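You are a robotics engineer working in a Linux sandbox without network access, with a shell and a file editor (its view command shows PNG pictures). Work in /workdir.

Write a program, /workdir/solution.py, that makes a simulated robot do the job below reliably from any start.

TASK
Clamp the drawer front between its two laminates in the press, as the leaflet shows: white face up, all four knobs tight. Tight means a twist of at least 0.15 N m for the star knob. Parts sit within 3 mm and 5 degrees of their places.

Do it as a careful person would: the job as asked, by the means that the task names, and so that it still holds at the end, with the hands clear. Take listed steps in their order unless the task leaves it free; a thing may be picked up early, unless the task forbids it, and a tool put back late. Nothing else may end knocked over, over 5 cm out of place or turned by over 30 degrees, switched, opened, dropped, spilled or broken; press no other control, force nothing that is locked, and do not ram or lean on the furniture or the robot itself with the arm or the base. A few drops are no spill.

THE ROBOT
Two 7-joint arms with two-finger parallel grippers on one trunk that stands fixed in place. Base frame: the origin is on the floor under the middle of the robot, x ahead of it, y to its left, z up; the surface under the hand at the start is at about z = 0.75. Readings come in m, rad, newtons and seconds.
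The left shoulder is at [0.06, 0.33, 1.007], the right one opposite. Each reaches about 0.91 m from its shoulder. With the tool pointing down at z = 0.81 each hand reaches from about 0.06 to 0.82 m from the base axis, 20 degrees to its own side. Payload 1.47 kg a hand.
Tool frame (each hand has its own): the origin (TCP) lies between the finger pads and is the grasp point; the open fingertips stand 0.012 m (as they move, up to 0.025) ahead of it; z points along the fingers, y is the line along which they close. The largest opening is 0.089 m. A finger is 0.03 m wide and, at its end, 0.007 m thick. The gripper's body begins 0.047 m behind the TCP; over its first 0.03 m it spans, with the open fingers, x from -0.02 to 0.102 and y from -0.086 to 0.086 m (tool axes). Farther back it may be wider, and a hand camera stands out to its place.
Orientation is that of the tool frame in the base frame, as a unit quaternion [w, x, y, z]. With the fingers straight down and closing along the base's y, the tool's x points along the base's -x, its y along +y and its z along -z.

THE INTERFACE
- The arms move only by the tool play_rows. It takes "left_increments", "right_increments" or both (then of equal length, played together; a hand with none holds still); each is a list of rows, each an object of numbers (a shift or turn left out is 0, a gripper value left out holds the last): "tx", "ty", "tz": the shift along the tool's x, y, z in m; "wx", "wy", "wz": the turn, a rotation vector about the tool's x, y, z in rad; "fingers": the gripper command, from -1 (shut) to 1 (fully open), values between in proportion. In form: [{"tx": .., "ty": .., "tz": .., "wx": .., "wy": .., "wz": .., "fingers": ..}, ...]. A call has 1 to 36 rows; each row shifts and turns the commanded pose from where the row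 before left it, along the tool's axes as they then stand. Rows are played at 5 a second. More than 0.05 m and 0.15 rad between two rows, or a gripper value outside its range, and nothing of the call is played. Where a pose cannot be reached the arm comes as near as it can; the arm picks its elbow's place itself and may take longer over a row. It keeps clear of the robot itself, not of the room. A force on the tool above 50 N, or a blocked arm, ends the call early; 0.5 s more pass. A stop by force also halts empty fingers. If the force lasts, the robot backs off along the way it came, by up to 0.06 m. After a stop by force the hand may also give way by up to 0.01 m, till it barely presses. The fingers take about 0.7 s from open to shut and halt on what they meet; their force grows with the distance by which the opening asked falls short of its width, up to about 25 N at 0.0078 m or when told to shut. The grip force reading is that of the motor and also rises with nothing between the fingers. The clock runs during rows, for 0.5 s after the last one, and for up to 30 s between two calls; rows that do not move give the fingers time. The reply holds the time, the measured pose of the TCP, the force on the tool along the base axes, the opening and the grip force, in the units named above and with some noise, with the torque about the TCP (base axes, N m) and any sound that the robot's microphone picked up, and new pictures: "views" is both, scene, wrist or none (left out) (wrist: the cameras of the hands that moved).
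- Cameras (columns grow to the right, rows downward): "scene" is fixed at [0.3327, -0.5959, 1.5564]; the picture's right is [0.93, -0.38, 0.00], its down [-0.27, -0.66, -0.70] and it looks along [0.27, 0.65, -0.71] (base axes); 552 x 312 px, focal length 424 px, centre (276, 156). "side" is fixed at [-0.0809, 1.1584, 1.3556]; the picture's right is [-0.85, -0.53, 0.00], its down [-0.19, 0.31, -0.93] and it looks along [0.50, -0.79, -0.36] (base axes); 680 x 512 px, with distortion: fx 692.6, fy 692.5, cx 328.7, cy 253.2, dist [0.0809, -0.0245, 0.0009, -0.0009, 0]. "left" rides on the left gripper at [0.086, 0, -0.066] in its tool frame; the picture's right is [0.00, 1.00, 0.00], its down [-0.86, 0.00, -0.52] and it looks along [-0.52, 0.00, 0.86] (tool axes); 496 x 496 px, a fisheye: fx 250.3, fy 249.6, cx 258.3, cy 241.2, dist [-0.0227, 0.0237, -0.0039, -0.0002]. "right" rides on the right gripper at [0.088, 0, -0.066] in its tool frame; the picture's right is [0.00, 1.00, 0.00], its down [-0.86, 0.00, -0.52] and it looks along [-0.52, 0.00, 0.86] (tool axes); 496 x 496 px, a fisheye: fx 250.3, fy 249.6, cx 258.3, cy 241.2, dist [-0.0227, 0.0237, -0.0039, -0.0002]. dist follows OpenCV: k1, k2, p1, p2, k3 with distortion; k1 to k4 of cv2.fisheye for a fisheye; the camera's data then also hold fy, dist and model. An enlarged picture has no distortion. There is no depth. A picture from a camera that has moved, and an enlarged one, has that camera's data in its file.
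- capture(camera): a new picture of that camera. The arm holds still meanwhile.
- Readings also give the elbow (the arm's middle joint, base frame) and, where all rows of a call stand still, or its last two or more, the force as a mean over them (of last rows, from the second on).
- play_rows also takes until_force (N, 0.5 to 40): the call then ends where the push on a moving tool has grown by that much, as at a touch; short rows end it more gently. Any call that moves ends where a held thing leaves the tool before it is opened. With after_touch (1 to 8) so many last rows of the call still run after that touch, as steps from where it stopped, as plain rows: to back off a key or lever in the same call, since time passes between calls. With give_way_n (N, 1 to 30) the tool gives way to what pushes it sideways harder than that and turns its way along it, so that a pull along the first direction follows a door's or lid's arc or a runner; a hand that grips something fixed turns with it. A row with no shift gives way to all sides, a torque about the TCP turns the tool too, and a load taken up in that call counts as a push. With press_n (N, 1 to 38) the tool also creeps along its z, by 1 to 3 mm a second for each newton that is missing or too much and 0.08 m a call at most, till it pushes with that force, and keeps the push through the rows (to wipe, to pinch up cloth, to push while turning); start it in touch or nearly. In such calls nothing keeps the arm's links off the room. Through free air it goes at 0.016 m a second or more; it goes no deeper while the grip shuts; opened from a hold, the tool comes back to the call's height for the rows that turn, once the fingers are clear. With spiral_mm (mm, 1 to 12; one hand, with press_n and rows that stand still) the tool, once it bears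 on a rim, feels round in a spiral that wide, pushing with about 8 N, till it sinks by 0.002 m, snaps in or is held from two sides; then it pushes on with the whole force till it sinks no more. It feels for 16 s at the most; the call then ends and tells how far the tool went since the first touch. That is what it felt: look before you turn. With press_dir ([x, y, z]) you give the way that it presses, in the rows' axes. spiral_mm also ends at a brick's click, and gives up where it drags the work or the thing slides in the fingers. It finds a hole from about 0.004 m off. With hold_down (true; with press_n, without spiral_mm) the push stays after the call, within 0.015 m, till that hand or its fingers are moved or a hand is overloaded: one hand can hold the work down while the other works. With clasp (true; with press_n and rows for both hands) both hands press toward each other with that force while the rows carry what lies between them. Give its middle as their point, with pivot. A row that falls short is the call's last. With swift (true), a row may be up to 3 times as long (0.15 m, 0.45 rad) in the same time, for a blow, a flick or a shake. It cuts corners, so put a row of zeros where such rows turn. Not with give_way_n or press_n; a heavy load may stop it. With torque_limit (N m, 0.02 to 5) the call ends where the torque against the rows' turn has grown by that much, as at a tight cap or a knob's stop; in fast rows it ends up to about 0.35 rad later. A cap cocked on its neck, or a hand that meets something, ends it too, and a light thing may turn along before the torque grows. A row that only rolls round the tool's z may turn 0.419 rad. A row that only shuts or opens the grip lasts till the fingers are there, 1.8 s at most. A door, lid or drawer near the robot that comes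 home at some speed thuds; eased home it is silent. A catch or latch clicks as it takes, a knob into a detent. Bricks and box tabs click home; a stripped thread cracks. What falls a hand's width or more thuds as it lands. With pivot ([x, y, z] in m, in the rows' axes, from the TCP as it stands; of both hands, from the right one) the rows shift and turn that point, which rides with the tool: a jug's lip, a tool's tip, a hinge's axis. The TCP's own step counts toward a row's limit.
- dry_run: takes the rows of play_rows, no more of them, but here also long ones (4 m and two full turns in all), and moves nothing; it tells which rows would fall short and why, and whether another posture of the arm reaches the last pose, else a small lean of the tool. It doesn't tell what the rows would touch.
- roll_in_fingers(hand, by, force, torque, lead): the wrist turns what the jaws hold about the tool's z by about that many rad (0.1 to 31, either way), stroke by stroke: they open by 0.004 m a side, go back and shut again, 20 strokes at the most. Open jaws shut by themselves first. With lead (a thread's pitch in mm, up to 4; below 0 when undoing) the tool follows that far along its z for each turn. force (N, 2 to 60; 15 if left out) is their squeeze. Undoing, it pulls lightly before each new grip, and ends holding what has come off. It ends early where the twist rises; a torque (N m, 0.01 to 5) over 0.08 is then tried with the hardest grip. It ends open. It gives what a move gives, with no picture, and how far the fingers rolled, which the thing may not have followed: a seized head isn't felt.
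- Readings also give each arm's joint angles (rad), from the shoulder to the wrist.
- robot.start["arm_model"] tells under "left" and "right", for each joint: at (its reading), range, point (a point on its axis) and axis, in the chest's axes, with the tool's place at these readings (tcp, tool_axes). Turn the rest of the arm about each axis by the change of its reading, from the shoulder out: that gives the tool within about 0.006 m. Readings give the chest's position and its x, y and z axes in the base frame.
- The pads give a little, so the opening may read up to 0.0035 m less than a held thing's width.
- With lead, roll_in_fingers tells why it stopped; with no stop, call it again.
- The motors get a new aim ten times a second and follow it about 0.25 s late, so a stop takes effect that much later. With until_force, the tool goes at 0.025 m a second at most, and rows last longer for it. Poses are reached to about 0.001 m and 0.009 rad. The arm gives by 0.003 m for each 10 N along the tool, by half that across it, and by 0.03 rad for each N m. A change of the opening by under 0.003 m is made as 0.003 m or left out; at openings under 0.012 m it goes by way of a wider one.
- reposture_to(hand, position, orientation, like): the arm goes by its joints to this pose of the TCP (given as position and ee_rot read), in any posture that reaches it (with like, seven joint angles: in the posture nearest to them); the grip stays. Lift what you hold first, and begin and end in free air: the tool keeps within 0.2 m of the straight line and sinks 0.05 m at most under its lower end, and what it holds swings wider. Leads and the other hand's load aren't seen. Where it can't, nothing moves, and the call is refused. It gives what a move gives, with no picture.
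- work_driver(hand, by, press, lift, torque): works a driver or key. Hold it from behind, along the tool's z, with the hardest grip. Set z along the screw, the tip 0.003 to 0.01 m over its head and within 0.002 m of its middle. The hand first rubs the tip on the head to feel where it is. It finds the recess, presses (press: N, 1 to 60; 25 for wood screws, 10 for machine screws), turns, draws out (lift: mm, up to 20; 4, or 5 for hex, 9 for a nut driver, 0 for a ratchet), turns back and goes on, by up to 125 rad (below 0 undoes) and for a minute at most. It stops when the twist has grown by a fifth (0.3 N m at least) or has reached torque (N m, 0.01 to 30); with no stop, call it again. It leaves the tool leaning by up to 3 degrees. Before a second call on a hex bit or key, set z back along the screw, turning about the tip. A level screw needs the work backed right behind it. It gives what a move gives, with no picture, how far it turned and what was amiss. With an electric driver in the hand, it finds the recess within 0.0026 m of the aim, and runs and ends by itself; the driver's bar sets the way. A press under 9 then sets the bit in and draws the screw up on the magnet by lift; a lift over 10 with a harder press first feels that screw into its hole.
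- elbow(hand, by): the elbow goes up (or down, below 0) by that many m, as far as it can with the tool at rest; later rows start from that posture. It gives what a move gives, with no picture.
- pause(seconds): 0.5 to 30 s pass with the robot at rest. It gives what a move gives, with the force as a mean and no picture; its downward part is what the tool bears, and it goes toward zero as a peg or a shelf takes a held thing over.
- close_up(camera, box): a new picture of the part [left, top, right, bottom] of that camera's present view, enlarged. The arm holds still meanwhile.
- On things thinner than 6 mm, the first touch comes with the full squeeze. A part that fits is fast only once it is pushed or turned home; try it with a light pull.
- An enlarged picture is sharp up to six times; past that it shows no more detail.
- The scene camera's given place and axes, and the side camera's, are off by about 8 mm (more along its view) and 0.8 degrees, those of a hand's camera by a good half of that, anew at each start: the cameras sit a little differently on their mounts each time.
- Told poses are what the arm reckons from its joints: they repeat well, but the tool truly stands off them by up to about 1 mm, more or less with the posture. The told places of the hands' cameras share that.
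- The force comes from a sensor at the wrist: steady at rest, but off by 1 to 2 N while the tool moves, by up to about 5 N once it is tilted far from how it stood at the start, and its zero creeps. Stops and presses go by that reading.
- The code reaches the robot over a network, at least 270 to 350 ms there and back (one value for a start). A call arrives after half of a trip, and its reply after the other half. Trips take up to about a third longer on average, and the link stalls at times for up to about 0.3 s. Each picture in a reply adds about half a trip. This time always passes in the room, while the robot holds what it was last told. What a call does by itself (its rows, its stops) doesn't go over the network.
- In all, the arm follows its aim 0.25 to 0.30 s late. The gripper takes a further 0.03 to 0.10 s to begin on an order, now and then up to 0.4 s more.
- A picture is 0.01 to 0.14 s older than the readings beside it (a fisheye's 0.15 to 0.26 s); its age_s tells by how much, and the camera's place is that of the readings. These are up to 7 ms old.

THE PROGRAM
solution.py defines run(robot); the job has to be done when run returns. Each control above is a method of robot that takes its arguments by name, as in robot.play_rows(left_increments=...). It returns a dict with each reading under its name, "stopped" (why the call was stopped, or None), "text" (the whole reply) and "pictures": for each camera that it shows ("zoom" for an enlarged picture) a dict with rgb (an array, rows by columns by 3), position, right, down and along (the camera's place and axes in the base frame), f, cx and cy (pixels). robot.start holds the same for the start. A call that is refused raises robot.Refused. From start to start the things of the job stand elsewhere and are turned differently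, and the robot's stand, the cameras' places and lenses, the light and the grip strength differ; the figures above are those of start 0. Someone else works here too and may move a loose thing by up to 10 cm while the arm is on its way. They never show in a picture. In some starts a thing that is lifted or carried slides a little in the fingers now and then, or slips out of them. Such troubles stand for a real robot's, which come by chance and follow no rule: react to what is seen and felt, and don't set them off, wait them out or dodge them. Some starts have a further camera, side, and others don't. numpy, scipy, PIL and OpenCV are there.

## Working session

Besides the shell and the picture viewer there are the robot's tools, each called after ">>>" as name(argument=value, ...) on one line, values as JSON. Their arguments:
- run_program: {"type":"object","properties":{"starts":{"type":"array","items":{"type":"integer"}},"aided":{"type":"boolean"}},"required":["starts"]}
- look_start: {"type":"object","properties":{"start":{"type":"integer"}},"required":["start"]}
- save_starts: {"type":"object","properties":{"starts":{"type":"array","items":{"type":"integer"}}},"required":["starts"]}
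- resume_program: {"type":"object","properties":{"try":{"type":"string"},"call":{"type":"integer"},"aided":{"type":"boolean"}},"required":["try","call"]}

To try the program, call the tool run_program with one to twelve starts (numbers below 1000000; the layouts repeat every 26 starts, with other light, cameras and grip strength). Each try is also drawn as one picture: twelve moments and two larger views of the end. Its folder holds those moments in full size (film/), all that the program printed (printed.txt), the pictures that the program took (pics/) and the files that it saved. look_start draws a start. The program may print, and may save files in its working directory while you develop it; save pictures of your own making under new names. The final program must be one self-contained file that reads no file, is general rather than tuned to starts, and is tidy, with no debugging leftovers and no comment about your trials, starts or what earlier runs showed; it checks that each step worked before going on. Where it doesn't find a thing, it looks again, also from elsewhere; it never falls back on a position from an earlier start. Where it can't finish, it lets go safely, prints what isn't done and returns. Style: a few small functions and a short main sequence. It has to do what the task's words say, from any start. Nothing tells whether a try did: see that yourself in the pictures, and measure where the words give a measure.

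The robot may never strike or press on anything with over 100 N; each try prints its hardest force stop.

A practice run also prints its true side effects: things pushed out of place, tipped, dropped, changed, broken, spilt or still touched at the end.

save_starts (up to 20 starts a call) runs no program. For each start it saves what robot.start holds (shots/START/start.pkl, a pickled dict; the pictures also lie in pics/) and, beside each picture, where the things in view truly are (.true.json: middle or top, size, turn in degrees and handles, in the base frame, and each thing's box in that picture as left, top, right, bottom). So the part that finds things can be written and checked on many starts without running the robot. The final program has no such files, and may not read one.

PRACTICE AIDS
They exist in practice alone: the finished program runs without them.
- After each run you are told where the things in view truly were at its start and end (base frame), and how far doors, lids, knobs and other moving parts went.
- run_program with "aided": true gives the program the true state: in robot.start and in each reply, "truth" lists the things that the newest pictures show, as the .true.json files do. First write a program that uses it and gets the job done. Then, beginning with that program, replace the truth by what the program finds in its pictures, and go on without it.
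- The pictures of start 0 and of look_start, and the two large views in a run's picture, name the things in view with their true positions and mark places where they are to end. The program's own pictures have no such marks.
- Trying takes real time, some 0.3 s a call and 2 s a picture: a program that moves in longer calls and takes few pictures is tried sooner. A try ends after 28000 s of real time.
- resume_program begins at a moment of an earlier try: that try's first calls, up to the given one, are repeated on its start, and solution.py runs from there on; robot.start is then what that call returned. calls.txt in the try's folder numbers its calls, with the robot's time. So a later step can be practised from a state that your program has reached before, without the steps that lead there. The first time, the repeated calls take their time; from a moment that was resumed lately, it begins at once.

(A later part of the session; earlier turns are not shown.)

```bash
cd /workdir && cat dev/a_vision.py
```

```text
"""Loads the laminate press as its leaflet shows and tightens the four star knobs.

Everything is located with the hand cameras, by fitting the edges of simple solid models.
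Poses are 4 x 4 matrices in the base frame; a part's origin is the middle of its underside.
"""
from dataclasses import dataclass
from itertools import product

import cv2
import numpy as np
from numpy.linalg import inv, norm
from scipy.ndimage import maximum_filter1d
from scipy.optimize import least_squares
from scipy.spatial.transform import Rotation

TABLE, BOARD = 0.750, 0.768


# ---------------------------------------------------------------- geometry

def frame(x=0.0, y=0.0, z=0.0, yaw=0.0, pitch=0.0, roll=0.0):
    return pose_of([x, y, z], Rotation.from_euler("ZYX", [yaw, pitch, roll]))


def pose_of(position, rotation):
    pose = np.eye(4)
    pose[:3, :3], pose[:3, 3] = rotation.as_matrix(), position
    return pose


def twist(vector):
    return pose_of(vector[:3], Rotation.from_rotvec(vector[3:]))


def untwist(pose):
    return np.r_[pose[:3, 3], Rotation.from_matrix(pose[:3, :3]).as_rotvec()]


def moved(pose, points):
    return np.asarray(points) @ pose[:3, :3].T + pose[:3, 3]


def raised(pose, by):
    return frame(z=by) @ pose


def heading(vector):
    return np.arctan2(vector[1], vector[0])


def apart(a, b):
    return norm(a[:2, 3] - b[:2, 3])


def tilt_of(pose):
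    """A pose's rotation without its turn about the vertical."""
    _, pitch, roll = Rotation.from_matrix(pose[:3, :3]).as_euler("ZYX")
    return frame(pitch=pitch, roll=roll)


def behind(eye, points, boxes):
    """Which points are hidden from the eye by any of the boxes, each given by two corners."""
    a, b = (boxes - eye).transpose(1, 2, 0)[..., None] / (points - eye + 1e-12).T[:, None]
    enter, leave = np.minimum(a, b).max(0), np.maximum(a, b).min(0)
    return ((enter < leave) & (enter < 1) & (leave > 0)).any(0)


class Prism:
    """An upright solid, or a hole, with a counter-clockwise outline."""

    def __init__(self, ring, tangents, low, high, hole=False):
        self.ring, self.low, self.high, self.hole = ring, low, high, hole
        self.tangents = np.c_[tangents / norm(tangents, axis=1)[:, None], np.zeros(len(ring))]
        self.box = [np.r_[ring.min(0), low] + 5e-4, np.r_[ring.max(0), high] - 5e-4]

    def rim(self, z):
        return np.c_[self.ring, np.full(len(self.ring), z)]

    def edges(self, eye):
        """Rows of point and direction along the edges that show from the eye."""
        facing = np.cross(eye - self.rim(0), self.tangents)[:, 2] > 0
        facing &= not self.hole
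        rows = [np.c_[self.rim(self.high), self.tangents][facing | (eye[2] > self.high)],
                np.c_[self.rim(self.low), self.tangents][(facing | (eye[2] < self.low)) & (self.low < self.high)]]
        heights = np.arange(self.low + 0.0016, self.high - 0.0005, np.clip((self.high - self.low) / 9, 0.001, 0.003))
        for i in np.flatnonzero(facing != np.roll(facing, 1)):
            corner = (self.ring[i] + self.ring[i - 1]) / 2
            rows.append(np.reshape([[*corner, z, 0, 0, 1] for z in heights], (-1, 6)))
        return np.vstack(rows)


def block(length, width, low, high, at=(0, 0)):
    corners = np.array([[1, 1], [-1, 1], [-1, -1], [1, -1], [1, 1]]) * [length / 2, width / 2] + at
    sides = [np.linspace(a, b, int(np.clip(norm(b - a) / 0.003, 8, 30))) for a, b in zip(corners, corners[1:])]
    return Prism(np.vstack(sides), np.vstack([np.gradient(side, axis=0) for side in sides]), low, high)


def disc(radius, low, high, at=(0, 0), lobes=0.0, hole=False):
    angle = np.linspace(0, 2 * np.pi, 60 if radius > 0.005 else 20, endpoint=False)
    ring = (radius - lobes * np.cos(6 * angle))[:, None] * np.c_[np.sin(-angle), np.cos(angle)] + at
    return Prism(ring, np.roll(ring, -1, 0) - np.roll(ring, 1, 0), low, high, hole)


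@dataclass(eq=False)
class Part:
    name: str
    solids: list
    width: float = 0.0      # between the jaws, which close along the part's y
    tips: float = 0.0       # height of the fingertips over the part's underside
    ways: int = 2           # turns about its z that look alike
    rests: tuple = ()       # pitch and roll of the ways it may lie after a fall

    def __post_init__(self):
        self.points = np.vstack([s.rim(z) for s in self.solids for z in np.linspace(s.low, s.high, 3)])
        self.height, self.radius = self.points[:, 2].max(), norm(self.points[:, :2], axis=1).max()
        self.grain = float(np.clip(self.radius / 25, 0.0006, 0.0016))
        self.round = self.ways > 2
        self.spins = [frame(yaw=np.radians(spin)) for spin in range(0, 360, 15 if self.round else 180)]

    def boxes(self, but=None):
        return np.reshape([solid.box for solid in self.solids if solid is not but and not solid.hole], (-1, 2, 3))

    def edges(self, eye):
        """Points and directions of the edges that show from the eye, all in the part's frame."""
        rows = [(solid, solid.edges(eye)) for solid in self.solids]
        rows = np.vstack([edge[~behind(eye, edge[:, :3], self.boxes(but=solid))] for solid, edge in rows])
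        foreshortened = norm(np.cross(rows[:, 3:], eye / norm(eye)), axis=1)
        evenly = np.diff(np.cumsum(foreshortened).round(), prepend=0) > 0
        return rows[evenly, :3], rows[evenly, 3:]


@dataclass(eq=False)
class Thing:
    part: Part
    pose: np.ndarray
    score: float = 1.0

    def points(self):
        return moved(self.pose, self.part.points)

    def middle(self):
        return moved(self.pose, [0, 0, self.part.height / 2])

    def hides(self, eye, points):
        return behind(moved(inv(self.pose), eye), moved(inv(self.pose), points), self.part.boxes())

    def cuts(self, other, depth):
        """Whether the other thing reaches deeper than that into this one."""
        local, boxes = moved(inv(self.pose), other.points())[:, None], self.part.boxes()
        return ((local > boxes[:, 0] + depth) & (local < boxes[:, 1] - depth)).all(2).any()

    def holds_middle_of(self, other):
        room = np.ptp(self.part.points, axis=0) / 2 + [0.005, 0.005, 0.015 if other.part is self.part else 0.004]
        return (abs((other.middle() - self.middle()) @ self.pose[:3, :3]) < room).all()


# ---------------------------------------------------------------- the kit

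STUDS = [(-0.048, 0.045), (-0.048, -0.045), (0.048, 0.045), (0.048, -0.045)]
STUD_TOP, GUIDE_TOP = 0.110, 0.059
PRESS = Part("press", [block(0.132, 0.200, 0.022, 0.022), block(0.056, 0.172, 0.032, 0.032),
                       *[block(0.070, 0.0052, 0.059, 0.059, (0, y)) for y in (-0.0916, 0.0916)],
                       *[disc(0.004, 0.030, STUD_TOP - 0.001, at) for at in STUDS]])
LOADED_PRESS = Part("press without its bed", PRESS.solids[:1] + PRESS.solids[2:])
STUD = Part("stud", [disc(0.004, 0.097, STUD_TOP - 0.001), disc(0.003, STUD_TOP, STUD_TOP)])
RISER_PLACES = [(0.010, y) for y in (0.160, 0.246, 0.332, -0.160)]
FIXTURES = Part("bench, board, press, risers and corner stops", [
    block(2, 2, -0.1, TABLE - BOARD), block(0.49, 0.74, -0.1, 0, (0.125, 0)),
    block(0.132, 0.200, 0, 0.022), block(0.056, 0.172, 0, 0.032), *PRESS.solids[4:],
    *[block(0.070, 0.005, 0.022, GUIDE_TOP, (0, y)) for y in (-0.0916, 0.0916)],
    *[block(0.006, 0.022, 0.022, GUIDE_TOP, at) for at in product((-0.032, 0.032), (-0.081, 0.081))],
    *[block(0.012, 0.034, 0, 0.010, (x + side, y)) for x, y in RISER_PLACES for side in (-0.055, 0.055)],
    *[block(0.032, 0.032, 0, 0.010, at) for at in product((-0.061, 0.061), (-0.095, 0.095))]])

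PROPPED = ((0.3, 0), (0, 0.35), (0.6, 0), (0, 0.8))
BROWN = Part("brown laminate", [block(0.170, 0.056, 0, 0.0015)], 0.056, -0.003, rests=PROPPED)
FRONT = Part("drawer front", [block(0.170, 0.056, 0, 0.015)], 0.056, 0.003, rests=PROPPED)
WHITE = Part("white laminate", [block(0.170, 0.056, 0, 0.0015)], 0.056, -0.003, rests=PROPPED)
BLOCK = Part("red block", [block(0.170, 0.056, 0, 0.018)], 0.056, 0.004, rests=PROPPED)
BAR = Part("bar", [block(0.126, 0.022, 0, 0.018), *[disc(0.0047, 0, 0.018, (x, 0), hole=True) for x in (-0.048, 0.048)]],
           0.022, 0.004, rests=((0, 1.57), (0.35, 0), (0.35, 1.57), (0, 0.7)))
SPACER = Part("spacer", [disc(0.011, 0, 0.010), disc(0.0047, 0, 0.010, hole=True)],
              0.022, 0.0015, 60, rests=((1.57, 0), (0.6, 0)))
KNOB = Part("knob", [disc(0.0168, 0.010, 0.022, lobes=0.0022), disc(0.010, 0, 0.010), disc(0.0046, 0, 0.022, hole=True)],
            0.038, 0.008, 6, rests=((3.14, 0), (0.77, 0), (1.57, 0), (2.6, 0)))

COLOURS = {BROWN: (100, 80, 66), FRONT: (194, 186, 159), WHITE: (205, 217, 226), BLOCK: (165, 103, 93)}

# Where each part goes, in the press's frame, in the leaflet's order.
STEPS = [(BROWN, frame(z=0.032, yaw=np.pi / 2)), (FRONT, frame(z=0.0335, yaw=np.pi / 2)),
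         (WHITE, frame(z=0.0485, yaw=np.pi / 2)), (BLOCK, frame(z=0.050, yaw=np.pi / 2)),
         *[(BAR, frame(y=y, z=0.068)) for y in (0.045, -0.045)],
         *[(SPACER, frame(*at, 0.086)) for at in STUDS], *[(KNOB, frame(*at, 0.102)) for at in STUDS]]

# The heights that each part lies on when nothing has disturbed it.
RISERS = BOARD + 0.010
LEVELS = {**dict.fromkeys(COLOURS, [RISERS]), **dict.fromkeys((BAR, SPACER, KNOB), [BOARD, TABLE])}

# Points on the leaflet, on the board's rim and on a fence before the tools beside the board, in the press's frame.
KEEP_OFF = [*[[0.177 + 0.5 * up, y, 0.866 * up] for up in np.linspace(0, 0.3, 21) for y in np.linspace(-0.21, 0.21, 29)],
            *product([-0.12], np.linspace(-0.37, 0.37, 150), [0]), *product(np.linspace(-0.12, 0.37, 100), [-0.37, 0.37], [0]),
            *product(np.linspace(-0.3, 0.3, 41), [0.445], np.linspace(0, 0.2, 14))]


def fingertip(opening):
    """How far the fingertips stand ahead of the TCP."""
    return np.interp(opening, [0, 0.022, 0.036, 0.055, 0.07, 0.089], [0.0245, 0.025, 0.0243, 0.022, 0.0186, 0.012])


def hand_boxes(opening):
    """Corners of boxes round the hand, in the tool frame; the last two hold the camera."""
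    tip, jaw = fingertip(opening), opening / 2
    link = np.linspace([0, jaw + 0.011, tip - 0.050], [0, 0.048 + 0.4 * opening, tip - 0.069 - 0.2 * opening], 7)
    finger = np.array([[[-0.015, jaw, tip - 0.010], [0.015, jaw + 0.008, tip]],
                       [[-0.015, jaw, -0.047], [0.015, jaw + 0.014, tip - 0.010]],
                       *[[point - [0.007, 0.005, 0.005], point + [0.007, 0.005, 0.005]] for point in link]])
    rest = [[[-0.022, -0.053, -0.080], [0.024, 0.053, -0.047]], [[-0.055, -0.058, -0.25], [0.04, 0.058, -0.08]],
            [[0.040, -0.010, -0.140], [0.075, 0.010, -0.090]], [[0.074, -0.018, -0.11], [0.114, 0.018, -0.060]]]
    return np.vstack([finger, np.sort(finger * [1, -1, 1], axis=1), rest])


# ---------------------------------------------------------------- vision

class View:
    """An enlarged picture from a hand camera, with the hand's state at that moment."""

    def __init__(self, picture, mount, tool, opening):
        axes = np.transpose([picture[key] for key in ("right", "down", "along")])
        self.told = pose_of(picture["position"], Rotation.from_matrix(axes))
        self.camera = self.told @ mount
        self.eye, self.tool, self.opening = self.camera[:3, 3], tool, opening
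        self.focal, self.centre = picture["f"], np.array([picture["cx"], picture["cy"]])
        self.image, self.blurred = np.sqrt(np.asarray(picture["rgb"], np.float32)), {}

    def pixels(self, points, camera=None):
        local = moved(inv(self.camera if camera is None else camera), points)
        return local[..., :2] / np.maximum(local[..., 2:], 1e-3) * self.focal + self.centre

    def pixel_size(self, point):
        return abs(moved(inv(self.camera), point)[2]) / self.focal

    def colours(self, points, blur=0.8):
        """Colours at a two-dimensional array of points."""
        u, blur = self.pixels(points).astype(np.float32), round(blur, 1)
        if blur not in self.blurred:
            self.blurred[blur] = cv2.GaussianBlur(self.image, (0, 0), blur)
        return cv2.remap(self.blurred[blur], u[..., 0], u[..., 1], cv2.INTER_LINEAR, borderMode=cv2.BORDER_REPLICATE)

    def shows(self, points, others=()):
        """Which points are in the picture and hidden neither by the hand nor by the other things."""
        u = self.pixels(points)
        seen = ((u > 3) & (u < np.array(self.image.shape[1::-1]) - 4)).all(1)
        eye, local = moved(inv(self.tool), self.eye), moved(inv(self.tool), points)
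        seen &= ~behind(eye, local, hand_boxes(self.opening)[:-3] + [[-0.001], [0.001]])
        for other in others:
            seen &= ~other.hides(self.eye, points)
        return seen


def edge_responses(view, centre, z, grain, half, others):
    """A level map round the centre of how well the picture shows an edge, for 12 edge directions."""
    x, y = np.mgrid[-half:half + 1, -half:half + 1] * grain
    points = np.dstack([x + centre[0], y + centre[1], np.full(x.shape, z)])
    ortho = view.colours(points, max(0.7, 0.6 * grain / view.pixel_size(points[half, half])))
    gradient = np.gradient(ortho, axis=0) + 1j * np.gradient(ortho, axis=1)
    doubled = (gradient ** 2).sum(2)
    coarse = points[::4, ::4]
    shown = view.shows(coarse.reshape(-1, 3), others).reshape(coarse.shape[:2])
    doubled *= cv2.resize(shown.astype(np.float32), x.shape) / (abs(doubled) + 0.06)
    return [cv2.GaussianBlur(-(doubled * np.exp(-2j * angle)).real.astype(np.float32), (0, 0), 0.8)
            for angle in np.arange(12) * np.pi / 12]


def matches(view, part, centre, half, turns, others):
    """For each turn of a part, a level map round the centre of how well the picture shows its edges."""
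    margin, maps = int(norm(part.points, axis=1).max() / part.grain) + 2, {}
    scores = np.zeros((len(turns), 2 * half + 1, 2 * half + 1), np.float32)
    ray = (centre - view.eye) / (centre - view.eye)[2]
    for score, turn in zip(scores, turns):
        points, directions = (moved(turn, x) for x in part.edges(moved(inv(turn), view.eye - centre)))
        bearings = np.round(heading((directions - directions[:, 2:] * ray).T) * 12 / np.pi).astype(int) % 12
        cells = np.round(points / [part.grain, part.grain, 0.002]).astype(int) + [margin, margin, 0]
        for (i, j, level), bearing in zip(cells, bearings):
            if level not in maps:
                maps[level] = edge_responses(view, centre, centre[2] + 0.002 * level, part.grain, half + margin, others)
            score += maps[level][bearing][i:i + 2 * half + 1, j:j + 2 * half + 1]
        score /= len(cells)
    return scores


def scan(views, part, centre, span, count, tilt=frame(), others=()):
    """The likeliest poses of a part with that tilt at the centre's height, up to span from it."""
    yaws = np.arange(0, 2 * np.pi / (part.ways if abs(tilt[2, 2]) > 0.999 else 1), 3 * part.grain / part.radius)
    turns, half = [frame(yaw=yaw) @ tilt for yaw in yaws], int(span / part.grain)
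    scores = sum(matches(view, part, centre, half, turns, others) for view in views) / len(views)
    best, poses = scores.max(0), []
    while len(poses) < count and best.max() > 0.15:
        i, j = np.unravel_index(best.argmax(), best.shape)
        poses.append(frame(*centre + np.array([i - half, j - half, 0]) * part.grain) @ turns[scores[:, i, j].argmax()])
        cv2.circle(best, (int(j), int(i)), 10, 0, -1)
    return poses


def edges_in(view, part, pose, others):
    """A part's edge points that the view shows, with the picture's directions along and across the edges."""
    points, along = part.edges(moved(inv(pose), view.eye))
    points, along = moved(pose, points), along @ pose[:3, :3].T
    seen = view.shows(points, others)
    seen &= seen.sum() > max(12, 0.15 * len(seen))
    rays = points[seen] - view.eye
    across = np.cross(along[seen], rays)
    along = np.cross(rays, across)
    return points[seen], *(x / (norm(x, axis=1)[:, None] + 1e-12) for x in (along, across))


def edge_offsets(view, points, directions, normals, reach):
    """How far along each normal the picture's nearest clear edge lies, and whether there is one."""
    size = view.pixel_size(points.mean(0))
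    width = max(size, 1.5e-4)
    reach = max(reach, 2 * width)
    steps = np.arange(-reach - width, reach + 1.25 * width, width / 2)
    line = points[:, None] + steps[None, :, None] * normals[:, None]
    profile = np.mean([view.colours(line + k * width * directions[:, None], 0.8 * width / size)
                       for k in (-3, -1.5, 0, 1.5, 3)], axis=0)
    slope, steps = norm(profile[:, 2:] - profile[:, :-2], axis=2), steps[1:-1]
    before, peak, after = slope[:, :-2], slope[:, 1:-1], slope[:, 2:]
    merit = np.sqrt(peak) * (peak >= before) * (peak >= after) * np.exp(-(steps[1:-1] / reach) ** 2)
    at = np.arange(len(points)), merit.argmax(1)
    fraction = (before - after)[at] / np.minimum(2 * (before - 2 * peak + after)[at], -1e-6)
    return steps[1:-1][at[1]] + fraction.clip(-1, 1) * width / 2, (merit[at] > 0) & (peak[at] > 0.22)


def agreement(view, thing, others=()):
    """How well the picture shows a thing's edges: on the whole, and along their weakest stretch. 1 is best."""
    points, along, across = edges_in(view, thing.part, thing.pose, others)
    if not len(points):
        return 0.0, 0.0
    size = view.pixel_size(points.mean(0))
    width = max(size, 2e-4)
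    grid = [points + width * (i * across + j * along) for i in range(-2, 3) for j in range(-2, 3)]
    patch = view.colours(np.array(grid), 0.8 * width / size).reshape(5, 5, -1, 3)
    a = np.average(((patch[2:, 1:-1] - patch[:-2, 1:-1]) ** 2).sum(3).mean(1), 0, [1, 2, 1])
    b = np.average(((patch[1:-1, 2:] - patch[1:-1, :-2]) ** 2).sum(3).mean(1), 0, [1, 2, 1])
    each, stretch = (a - b) / (a + b + 0.1), max(3, len(points) // 6)
    return each.mean(), np.convolve(each, np.ones(stretch) / stretch, "valid").min()


def clarity(views, thing, others):
    return np.mean([agreement(view, thing, others) for view in views])


def fit(views, part, start, slack, reach=0.003, others=()):
    """Draws a part's edges onto the pictures'. Slack is the doubt in the start along and about the base's axes."""
    shift, pose, stiffness = np.zeros(6), start, np.diag(np.array(slack) ** -2.0)
    for span in np.geomspace(reach, 0.0008, 6):
        rows = [np.zeros((0, 8))]
        for view in views:
            points, along, across = edges_in(view, part, pose, others)
            if len(points):
                offsets, found = edge_offsets(view, points, along, across, span)
                rows.append(np.c_[across, np.cross(points - pose[:3, 3], across), offsets, found / len(found)])
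        rows, step = np.vstack(rows), np.zeros(6)
        jacobian, offsets, weights = rows[:, :6], rows[:, 6], rows[:, 7] / 1e-4 ** 2
        for _ in range(6):
            weighted = jacobian.T * weights / (1 + (1.5 * (offsets - jacobian @ step) / span) ** 2) ** 2
            step = np.linalg.solve(weighted @ jacobian + stiffness, weighted @ offsets - stiffness @ shift)
        shift += step
        pose = pose_of(start[:3, 3] + shift[:3], Rotation.from_rotvec(shift[3:]) * Rotation.from_matrix(start[:3, :3]))
    return Thing(part, pose, np.mean([agreement(view, Thing(part, pose), others)[0] for view in views]))


def colour_fits(view, thing):
    """Whether the top of a slab looks more like its own kind than like the other slabs."""
    if thing.part not in COLOURS:
        return True
    top = moved(thing.pose, thing.part.points * [0.7, 0.7, 0] + [0, 0, thing.part.height])
    seen = np.median(view.colours(top[None], 2.0)[0], axis=0) ** 2 + 1

    def unlike(part):
        red, green, blue = np.log(seen / COLOURS[part])
        return norm([red - green, blue - green, 0.25 * green])

    return min(COLOURS, key=unlike) is thing.part


def detect(view, part, centre, span, count, others):
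    """Things of one part that lie flat at the centre's height, the clearest first."""
    found = []
    for start in scan([view], part, centre, span, count):
        seen = fit([view], part, start, [0.005, 0.005, 0.0004, 0.002, 0.002, 0.2], 2.5 * part.grain, others).pose
        thing = Thing(part, frame(*seen[:2, 3], centre[2], heading(seen[:, 0])))
        thing.score = clarity([view], thing, others)
        plain = view.shows(thing.points(), others).mean() > 0.5
        if thing.score > (0.4 if part.round else 0.5) and plain and colour_fits(view, thing):
            found.append(thing)
    return sorted(found, key=lambda thing: -thing.score)


def distinct(things):
    """The clearest things, without those that share a place with a clearer one."""
    kept = []
    for thing in sorted(things, key=lambda thing: -thing.score):
        if not any(thing.holds_middle_of(other) or other.holds_middle_of(thing) for other in kept):
            kept.append(thing)
    return kept


ADRIFT = [0.01, 0.01, 0.01, 0.2, 0.2, 0.2]


def guesses(view, part, tilt, centre, span, others):
    """The likeliest poses, at any height and near that tilt, that one view suggests for a part."""
    levels = BOARD - moved(tilt, part.points)[:, 2].min() + np.arange(-0.018, 0.1, 0.018 if part.round else 0.009)
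    found = [fit([view], part, start, ADRIFT, 3 * part.grain, others) for z in levels
             for start in scan([view], part, np.r_[centre[:2], z], span, 8 if part.round else 2, tilt)]
    return distinct([thing for thing in found if thing.score > 0.45 and plausible(thing, view, others, 0.01)])[:8]


def plausible(thing, view, others, depth=0.003):
    return colour_fits(view, thing) and not any(other.cuts(thing, depth) for other in others)


def triangulate(views, guess, eye, others):
    """Slides a guess along its line of sight to where the views agree, and fits it to them all."""
    ray = (guess.middle() - eye) / norm(guess.middle() - eye)
    slid = [Thing(guess.part, frame(*step * ray) @ guess.pose) for step in np.arange(-0.036, 0.037, 0.002)]
    start = max(slid, key=lambda thing: sum(agreement(view, thing, others)[0] for view in views if view.eye is not eye))
    return fit(views, guess.part, start.pose, ADRIFT, 3 * guess.part.grain, others)


def grounded(views, part, tilt, centre, span, others):
    """The poses with that tilt on the table or the board that all the views together suggest."""
    lowest = moved(tilt, part.points)[:, 2].min()
    starts = [start for z in (TABLE, BOARD) for start in scan(views, part, np.r_[centre[:2], z - lowest], span, 50, tilt, others)]
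    starts = [start for start in starts if plausible(Thing(part, start), views[0], others)]
    return [fit(views, part, start, [0.003, 0.003, 0.0005, 0.05, 0.05, 0.2], 3 * part.grain, others) for start in starts]


def locate(views, part, centre, span, others):
    """Things of one part in any pose round the centre, the clearest first."""
    found = []
    for pitch, roll in [(0, 0), *part.rests]:
        search = part, frame(pitch=pitch, roll=roll), centre, span, others
        found += [triangulate(views, guess, view.eye, others) for view in views for guess in guesses(view, *search)]
        found += grounded(views, *search) if part.round else []
    for thing in found:
        thing.score = clarity(views, thing, others)
    return distinct([thing for thing in found if thing.score > 0.25 and plausible(thing, views[0], others)])


def spot_press(view, centre, span):
    """The press as a camera sees it whose seat on the hand is not yet known, or None."""
    fits = [fit([view], PRESS, start, [0.01, 0.01, 0.01, 0.01, 0.01, 0.05], 0.005)
            for z in (-0.006, 0.0, 0.006) for start in scan([view], PRESS, np.r_[centre[:2], BOARD + z], span, 1)]
    best = max(fits, key=lambda thing: thing.score, default=None)
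    if best is None or best.score < 0.5:
        return None
    return best.pose if best.pose[0, 0] > 0 else best.pose @ frame(yaw=np.pi)


def calibrate(sightings):
    """The camera's true seat and the press's pose, from (view, press as seen) at several turns of the hand."""
    points = PRESS.points[::7]

    def misses(x):
        press = moved(frame(x[6], x[7], BOARD, x[8]), points)
        rows = [(view.pixels(press, view.told @ twist(x[:6])) - view.pixels(moved(seen, points))).ravel()
                for view, seen in sightings]
        return np.concatenate(rows + [x[:6] / [0.003, 0.003, 0.003, 0.005, 0.005, 0.005]])

    first = sightings[0][1]
    x = least_squares(misses, np.r_[np.zeros(6), first[:2, 3], heading(first[:, 0])], x_scale=1e-3, loss="soft_l1").x
    return twist(x[:6]), frame(x[6], x[7], BOARD, x[8]), np.mean(abs(misses(x)))
```

```bash
cd /workdir && cat dev/d_dbg.py dev/e0.py dev/e9.py dev/e10.py dev/ed.py dev/sv.py dev/pl.py; ls runs | tail -40
```

```text
# ---- DEBUG
import pickle as _pk, time as _time, sys as _sys
np.set_printoptions(precision=4,suppress=True,linewidth=200)
_n=[0]
def ps(T): return '(%.4f %.4f %.4f y%.1f p%.1f r%.1f)'%(*T[:3,3],*Rotation.from_matrix(T[:3,:3]).as_euler('ZYX',degrees=True))
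TRUTH=[None]; BENCH=[None]; CAP=[5000]
def spy(robot):
    cu=robot.close_up
    t0=_time.time()
    def f(**k):
        if _time.time()-t0>CAP[0]: raise Unfinished('development time cap')
        r=cu(**k); TRUTH[0]=r.get('truth'); return r
    robot.close_up=f
def things(tr): return tr.get('things',tr) if isinstance(tr,dict) else (tr or [])
KEY={BROWN:'brown',FRONT:'plywood',WHITE:'white',BLOCK:'red',BAR:'clamping',SPACER:'spacer',KNOB:'star'}
def vs_truth(t):
    c=[x for x in things(TRUTH[0]) if KEY[t.part] in x['name']]
    if not c: return ''
    x=min(c,key=lambda x:norm(x['centre']-t.middle()))
    return 'TRUE d%s yaw %s tilt %s'%(((t.middle()-x['centre'])*1e3).round().astype(int).tolist(),x['yaw'],x['tilt'])
def caller(n=3): return _sys._getframe(n).f_code.co_name
_look=Arm.look
def _look2(self,points,margin):
    v=_look(self,points,margin); _n[0]+=1; v.n=_n[0]
    f=_sys._getframe(1); f=f.f_back if f.f_code.co_name=='look_round' else f
    f=f.f_back if f.f_code.co_name=='views_round' else f
    b=BENCH[0]
    _pk.dump(dict(rgb=cv2.imencode('.png',(v.image**2).round().astype(np.uint8))[1],told=v.told,mount=self.mount,tool=v.tool,opening=v.opening,focal=v.focal,centre=v.centre,side=self.side,by=f.f_code.co_name,points=np.mean(points,0),t=self.reply['t'],truth=TRUTH[0],press=b.press,fitted=[(t.part.name,t.pose) for t in b.fitted]),open('v%03d.pkl'%v.n,'wb'))
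    return v
Arm.look=_look2
def wrap(owner,name,after):
    f=getattr(owner,name) if owner else globals()[name]
    def g(*a,**k):
        r=f(*a,**k); after(r,*a,**k); return r
    setattr(owner,name,g) if owner else globals().__setitem__(name,g)
wrap(Bench,'__init__',lambda r,s,robot:(BENCH.__setitem__(0,s),spy(robot)))
wrap(None,'calibrate',lambda r,s:log('cal',len(s),untwist(r[0])*1000,ps(r[1]),'%.2f'%r[2]))
_LOG=open('log.txt','w')
def log(*a): print(*a,file=_LOG,flush=True)
_print=print
def print(*a,**k):
    _print(*a,**k)
    if 'file' not in k: log('PRINT',*a)
def now(): return 't%.0f'%max(x.reply['t'] for x in BENCH[0].arms)
def mm(T): return str((untwist(T)*[1e3,1e3,1e3,57.3,57.3,57.3]).round(1))
def _a(r,views,part,start,*a,**k):
    c=caller()
    if c in('look_again','verified','sight_press','confirm'): log('   fit',c,'v%d'%views[0].n,part.name,'%.2f'%r.score,mm(inv(start)@r.pose),ps(r.pose),vs_truth(r) if part in KEY else '')
wrap(None,'fit',_a)
def _a(r,view,part,centre,*a,**k):
    if caller()=='look_again': log('   det look_again','v%d'%view.n,part.name,['%.2f'%t.score+ps(t.pose)[:28]+vs_truth(t) for t in r[:2]])
wrap(None,'detect',_a)
def _a(r,b,parts,p):
    if len(parts)==1: log('   search',caller(),now(),'v%d'%_n[0],parts[0].name,p.round(3),['%.2f'%t.score+ps(t.pose)+vs_truth(t) for t in r[:5]])
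wrap(None,'glance',_a); wrap(None,'scrutinize',_a)
_ih=in_hand
def in_hand(arm):
    e=arm.load.pose; r=_ih(arm); log('   in_hand v%d'%_n[0],r.part.name,'%.2f'%r.score,mm(inv(e)@arm.load.pose),vs_truth(r)); return r
def _a(r,b,ts,seat):
    part=ts[0].part
    if r is None: log('NO PLAN',part.name,[ps(t.pose) for t in b.at_hand(part)]); return
    log('PLAN',now(),part.name,seat[:3,3],r.arm.side,ps(r.thing.pose),'tool',ps(r.thing.pose@r.grasp),'direct',r.direct,r.roomy,moved(inv(r.grasp),[0,0,part.height/2]).round(3))
wrap(None,'choose',_a)
wrap(Arm,'lower',lambda r,s,g,*a:log('   lower',caller(),'left %.1f'%(r*1e3),'xy',((s.tool-g)[:2,3]*1e3).round(1),s.reply[s.side+'_force'],s.opening,(s.reply['stopped'] or '')[:60]))
wrap(Arm,'settle',lambda r,s,g:log('   settle',mm(inv(g)@s.tool),'swing %.2f spare %.3f'%(s.swing(g),s.spare(g)),s.reply[s.side+'_joint angles']))
wrap(Arm,'feel_in',lambda r,s:log('   SPIRAL',s.reply['stopped'],[l for l in s.reply['text'].split('\n') if 'since' in l]))
def _a(r,s,reply):
    ex={k:v for k,v in reply.items() if not any(k.endswith(e) for e in ('position','ee_rot','force','torque','width','angles','elbow','axes','z of')) and not k.startswith('stopped') and k not in('t','text','pictures','truth','stopped','arm_model')}
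    if ex or (reply['stopped'] and 'as much as' not in reply['stopped'] and 'torque grew' not in reply['stopped']): log('   !! t%.0f'%reply['t'],s.side,ps(s.tool),s.opening,str(ex)[:300],reply['stopped'])
wrap(Arm,'note',_a)
wrap(None,'turn_knob',lambda r,b,k,*a:log('TURN',k.pose[:3,3],a,np.round(r,2),now()))
wrap(None,'slide_clear',lambda r,b,t:log('SLIDE',r,now(),ps(t.pose),ps(b.tried[-1]) if r else '',b.trail))
wrap(None,'set_down',lambda r,b,a:log('SETDOWN',now(),ps(a.tool)))
wrap(None,'install',lambda r,b,part,seat:(log('FITTED',len(b.fitted),part.name,now()),save_state(b,'s%d'%len(b.fitted))))
wrap(None,'survey',lambda r,b:([log('KNOWN',t.part.name,ps(t.pose),'%.2f'%t.score) for t in sorted(b.loose,key=lambda t:t.part.name)],save_state(b,'s0')))
wrap(Arm,'unfold',lambda r,s,*a:log('   unfold',s.side,a,s.reply[s.side+'_joint angles']))
def save_state(bench,name):
    L=lambda ts:[(t.part.name,t.pose,t.score) for t in ts]
    _pk.dump(dict(press=bench.press,loose=L(bench.loose),fitted=L(bench.fitted),trail=bench.trail,lost={p.name:n for p,n in bench.lost.items()},arms=[(a.lens,a.seat,a.mount,a.parked) for a in bench.arms],t=max(a.reply['t'] for a in bench.arms)),open(name+'.pkl','wb'))
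def load_state(robot,path):
    d=_pk.load(open('/workdir/runs/'+path+'.pkl','rb')); P={p.name:p for p in LEVELS}
    robot.start['pictures']={'left':d['arms'][0][0],'right':d['arms'][1][0]}
    b=Bench(robot); b.press=d['press']; b.loose,b.fitted=[[Thing(P[n],p,s) for n,p,s in d[k] if n in P] for k in('loose','fitted')]
    for a,x in zip(b.arms,d['arms']): a.lens,a.seat,a.mount,a.parked=x
    b.lost={p:d.get('lost',{}).get(p.name,0) for p in LEVELS}
    return b
def inject(robot,budget,rng,rows=lambda rng:int(rng.integers(1,24)) if rng.random()<0.85 else int(rng.integers(24,42))):
    """Opens the jaws at a random row of a carry (development only)."""
    play=robot.play_rows; st=dict(k=None)
    def f(**k):
        side='left' if 'left_increments' in k else 'right'; R=k[side+'_increments']; arm=BENCH[0].arms[side=='right']
        if not(arm.load and arm.holds() and budget.get(arm.load.part,0)>0) or 'fingers' in R[0] or 'spiral_mm' in k or 'torque_limit' in k:
            st['k']=None; return play(**k)
        if st['k'] is None: st['k']=rows(rng); st['n']=st['k']
        if st['k']>=len(R): st['k']-=len(R); return play(**k)
        i=st['k']; R=[dict(r) for r in R[:i+3]]; R[i].update(fingers(arm.width()+0.012)); budget[arm.load.part]-=1; st['k']=None
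        play(**{**k,side+'_increments':R}); r=dict(play(**{side+'_increments':[fingers(arm.width()-0.009)]}))
        tr=[(np.array(x['centre'])-BENCH[0].press[:3,3]).round(3).tolist()+[x['yaw'],x['tilt']] for c in (side,'scene') for x in things(robot.capture(camera=c).get('truth')) if KEY[arm.load.part] in x['name']]
        log('INJECT',arm.load.part.name,'row',st['n'],(np.array(r[side+'_position'])-BENCH[0].press[:3,3]).round(3),'->',tr[:4 if arm.load.part.round else 2 if arm.load.part is BAR else 1])
        r['stopped']='injected drop'; return r
    robot.play_rows=f
def prepare(robot):
    bench=Bench(robot); get_ready(bench); find_press(bench)
    for arm in bench.arms[::-1]: calibrate_arm(bench,arm)
    survey(bench); return bench
def go_on(bench,upto=15):
    t0=_time.time()
    try:
        for part,seat in STEPS[len(bench.fitted):upto]: bench.turn_to(part); attempt(install,bench,part,seat)
        if upto>14: attempt(tighten,bench)
    except Unfinished as e: print('UNFINISHED',e,len(bench.fitted)); save_state(bench,'end')
    attempt(withdraw,bench); print('real %.0f'%(_time.time()-t0))
def auto_state(robot,runs):
    import glob
    t=robot.start['t']
    for r in runs:
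        r,_,n=r.partition(':')
        if any(abs(float(l.split()[1])-t)<0.06 and n in('',l.split()[0]) for l in open('/workdir/runs/%s/calls.txt'%r) if l[:1].isdigit()):
            c=[(_pk.load(open(f,'rb'))['t'],f) for f in glob.glob('/workdir/runs/%s/[se]*.pkl'%r)]
            f=max(x for x in c if x[0]<=t+0.1)[1]; log('STATE',f)
            b=load_state(robot,f[len('/workdir/runs/'):-4])
            for a in b.arms: a.parked=a.tool[2,3]>1.03 and abs(a.tool[1,3])>0.48
            return b
_run=run
def run(robot):
    t0=_time.time(); _run(robot); save_state(BENCH[0],'end'); print('real %.0f'%(_time.time()-t0))
def run(robot):
    rng=np.random.default_rng(int(robot.start['pictures']['left']['rgb'].sum())+1)
    bench=prepare(robot)
    inject(robot,{WHITE:1,BAR:1,SPACER:2,KNOB:2},rng)
    go_on(bench,14)
def run(robot):
    CAP[0]=1200
    bench=auto_state(robot,['029_start7:150','029_start2:311','029_start5:286','029_start14:391','029_start17:418']); go_on(bench,len(bench.fitted)+1)
class Ed:
    def __init__(s,f): s.f='/workdir/dev/'+f; s.s=open(s.f).read()
    def rep(s,a,b):
        assert s.s.count(a)==1,(s.s.count(a),a); s.s=s.s.replace(a,b); s.save()
    def between(s,a,b,new):
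        i=s.s.index(a); j=s.s.index(b,i) if b else len(s.s); s.s=s.s[:i]+new+s.s[j:]; s.save()
    def save(s): open(s.f,'w').write(s.s)
import sys; sys.path.insert(0,'dev')
from vt import *
run=sys.argv[1]; ns=[int(x) for x in sys.argv[3:]]
mont([(V(run,n).image**2).clip(0,255).astype(np.uint8)[...,::-1].copy() for n in ns],'v/m.png',min(len(ns),4),float(sys.argv[2]),['%s v%d'%(run,n) for n in ns])
import sys,pickle,os,types; sys.path.insert(0,'dev')
src=''.join(open('dev/'+f).read() for f in('a_vision.py','b_arm.py','c_job.py')); exec(compile(src,'all','exec'))
np.set_printoptions(precision=4,suppress=True,linewidth=200)
def ps(T): return '(%.4f %.4f %.4f y%.1f p%.1f r%.1f)'%(*T[:3,3],*Rotation.from_matrix(T[:3,:3]).as_euler('ZYX',degrees=True))
def bench_of(path):
    d=pickle.load(open('runs/'+path+'.pkl','rb')); P={p.name:p for p in LEVELS}
    r=types.SimpleNamespace(start=pickle.load(open('shots/0/start.pkl','rb')))
    b=Bench(r); b.press=d['press']; b.loose,b.fitted=[[Thing(P[n],p,s) for n,p,s in d[k] if n in P] for k in('loose','fitted')]
    return b
025_start6
025_start7
025_start8
025_start9
026_start53
027_start84
027_start86
027_start88
027_start90
027_start93
027_start95
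027_start96
027_start99
028_start86
029_start1
029_start10
029_start11
029_start13
029_start14
029_start17
029_start2
029_start3
029_start4
029_start5
029_start7
029_start9
030_start7
031_start2
032_start0
032_start1
032_start10
032_start11
032_start13
032_start14
032_start2
032_start3
032_start4
032_start5
032_start6
032_start9
```

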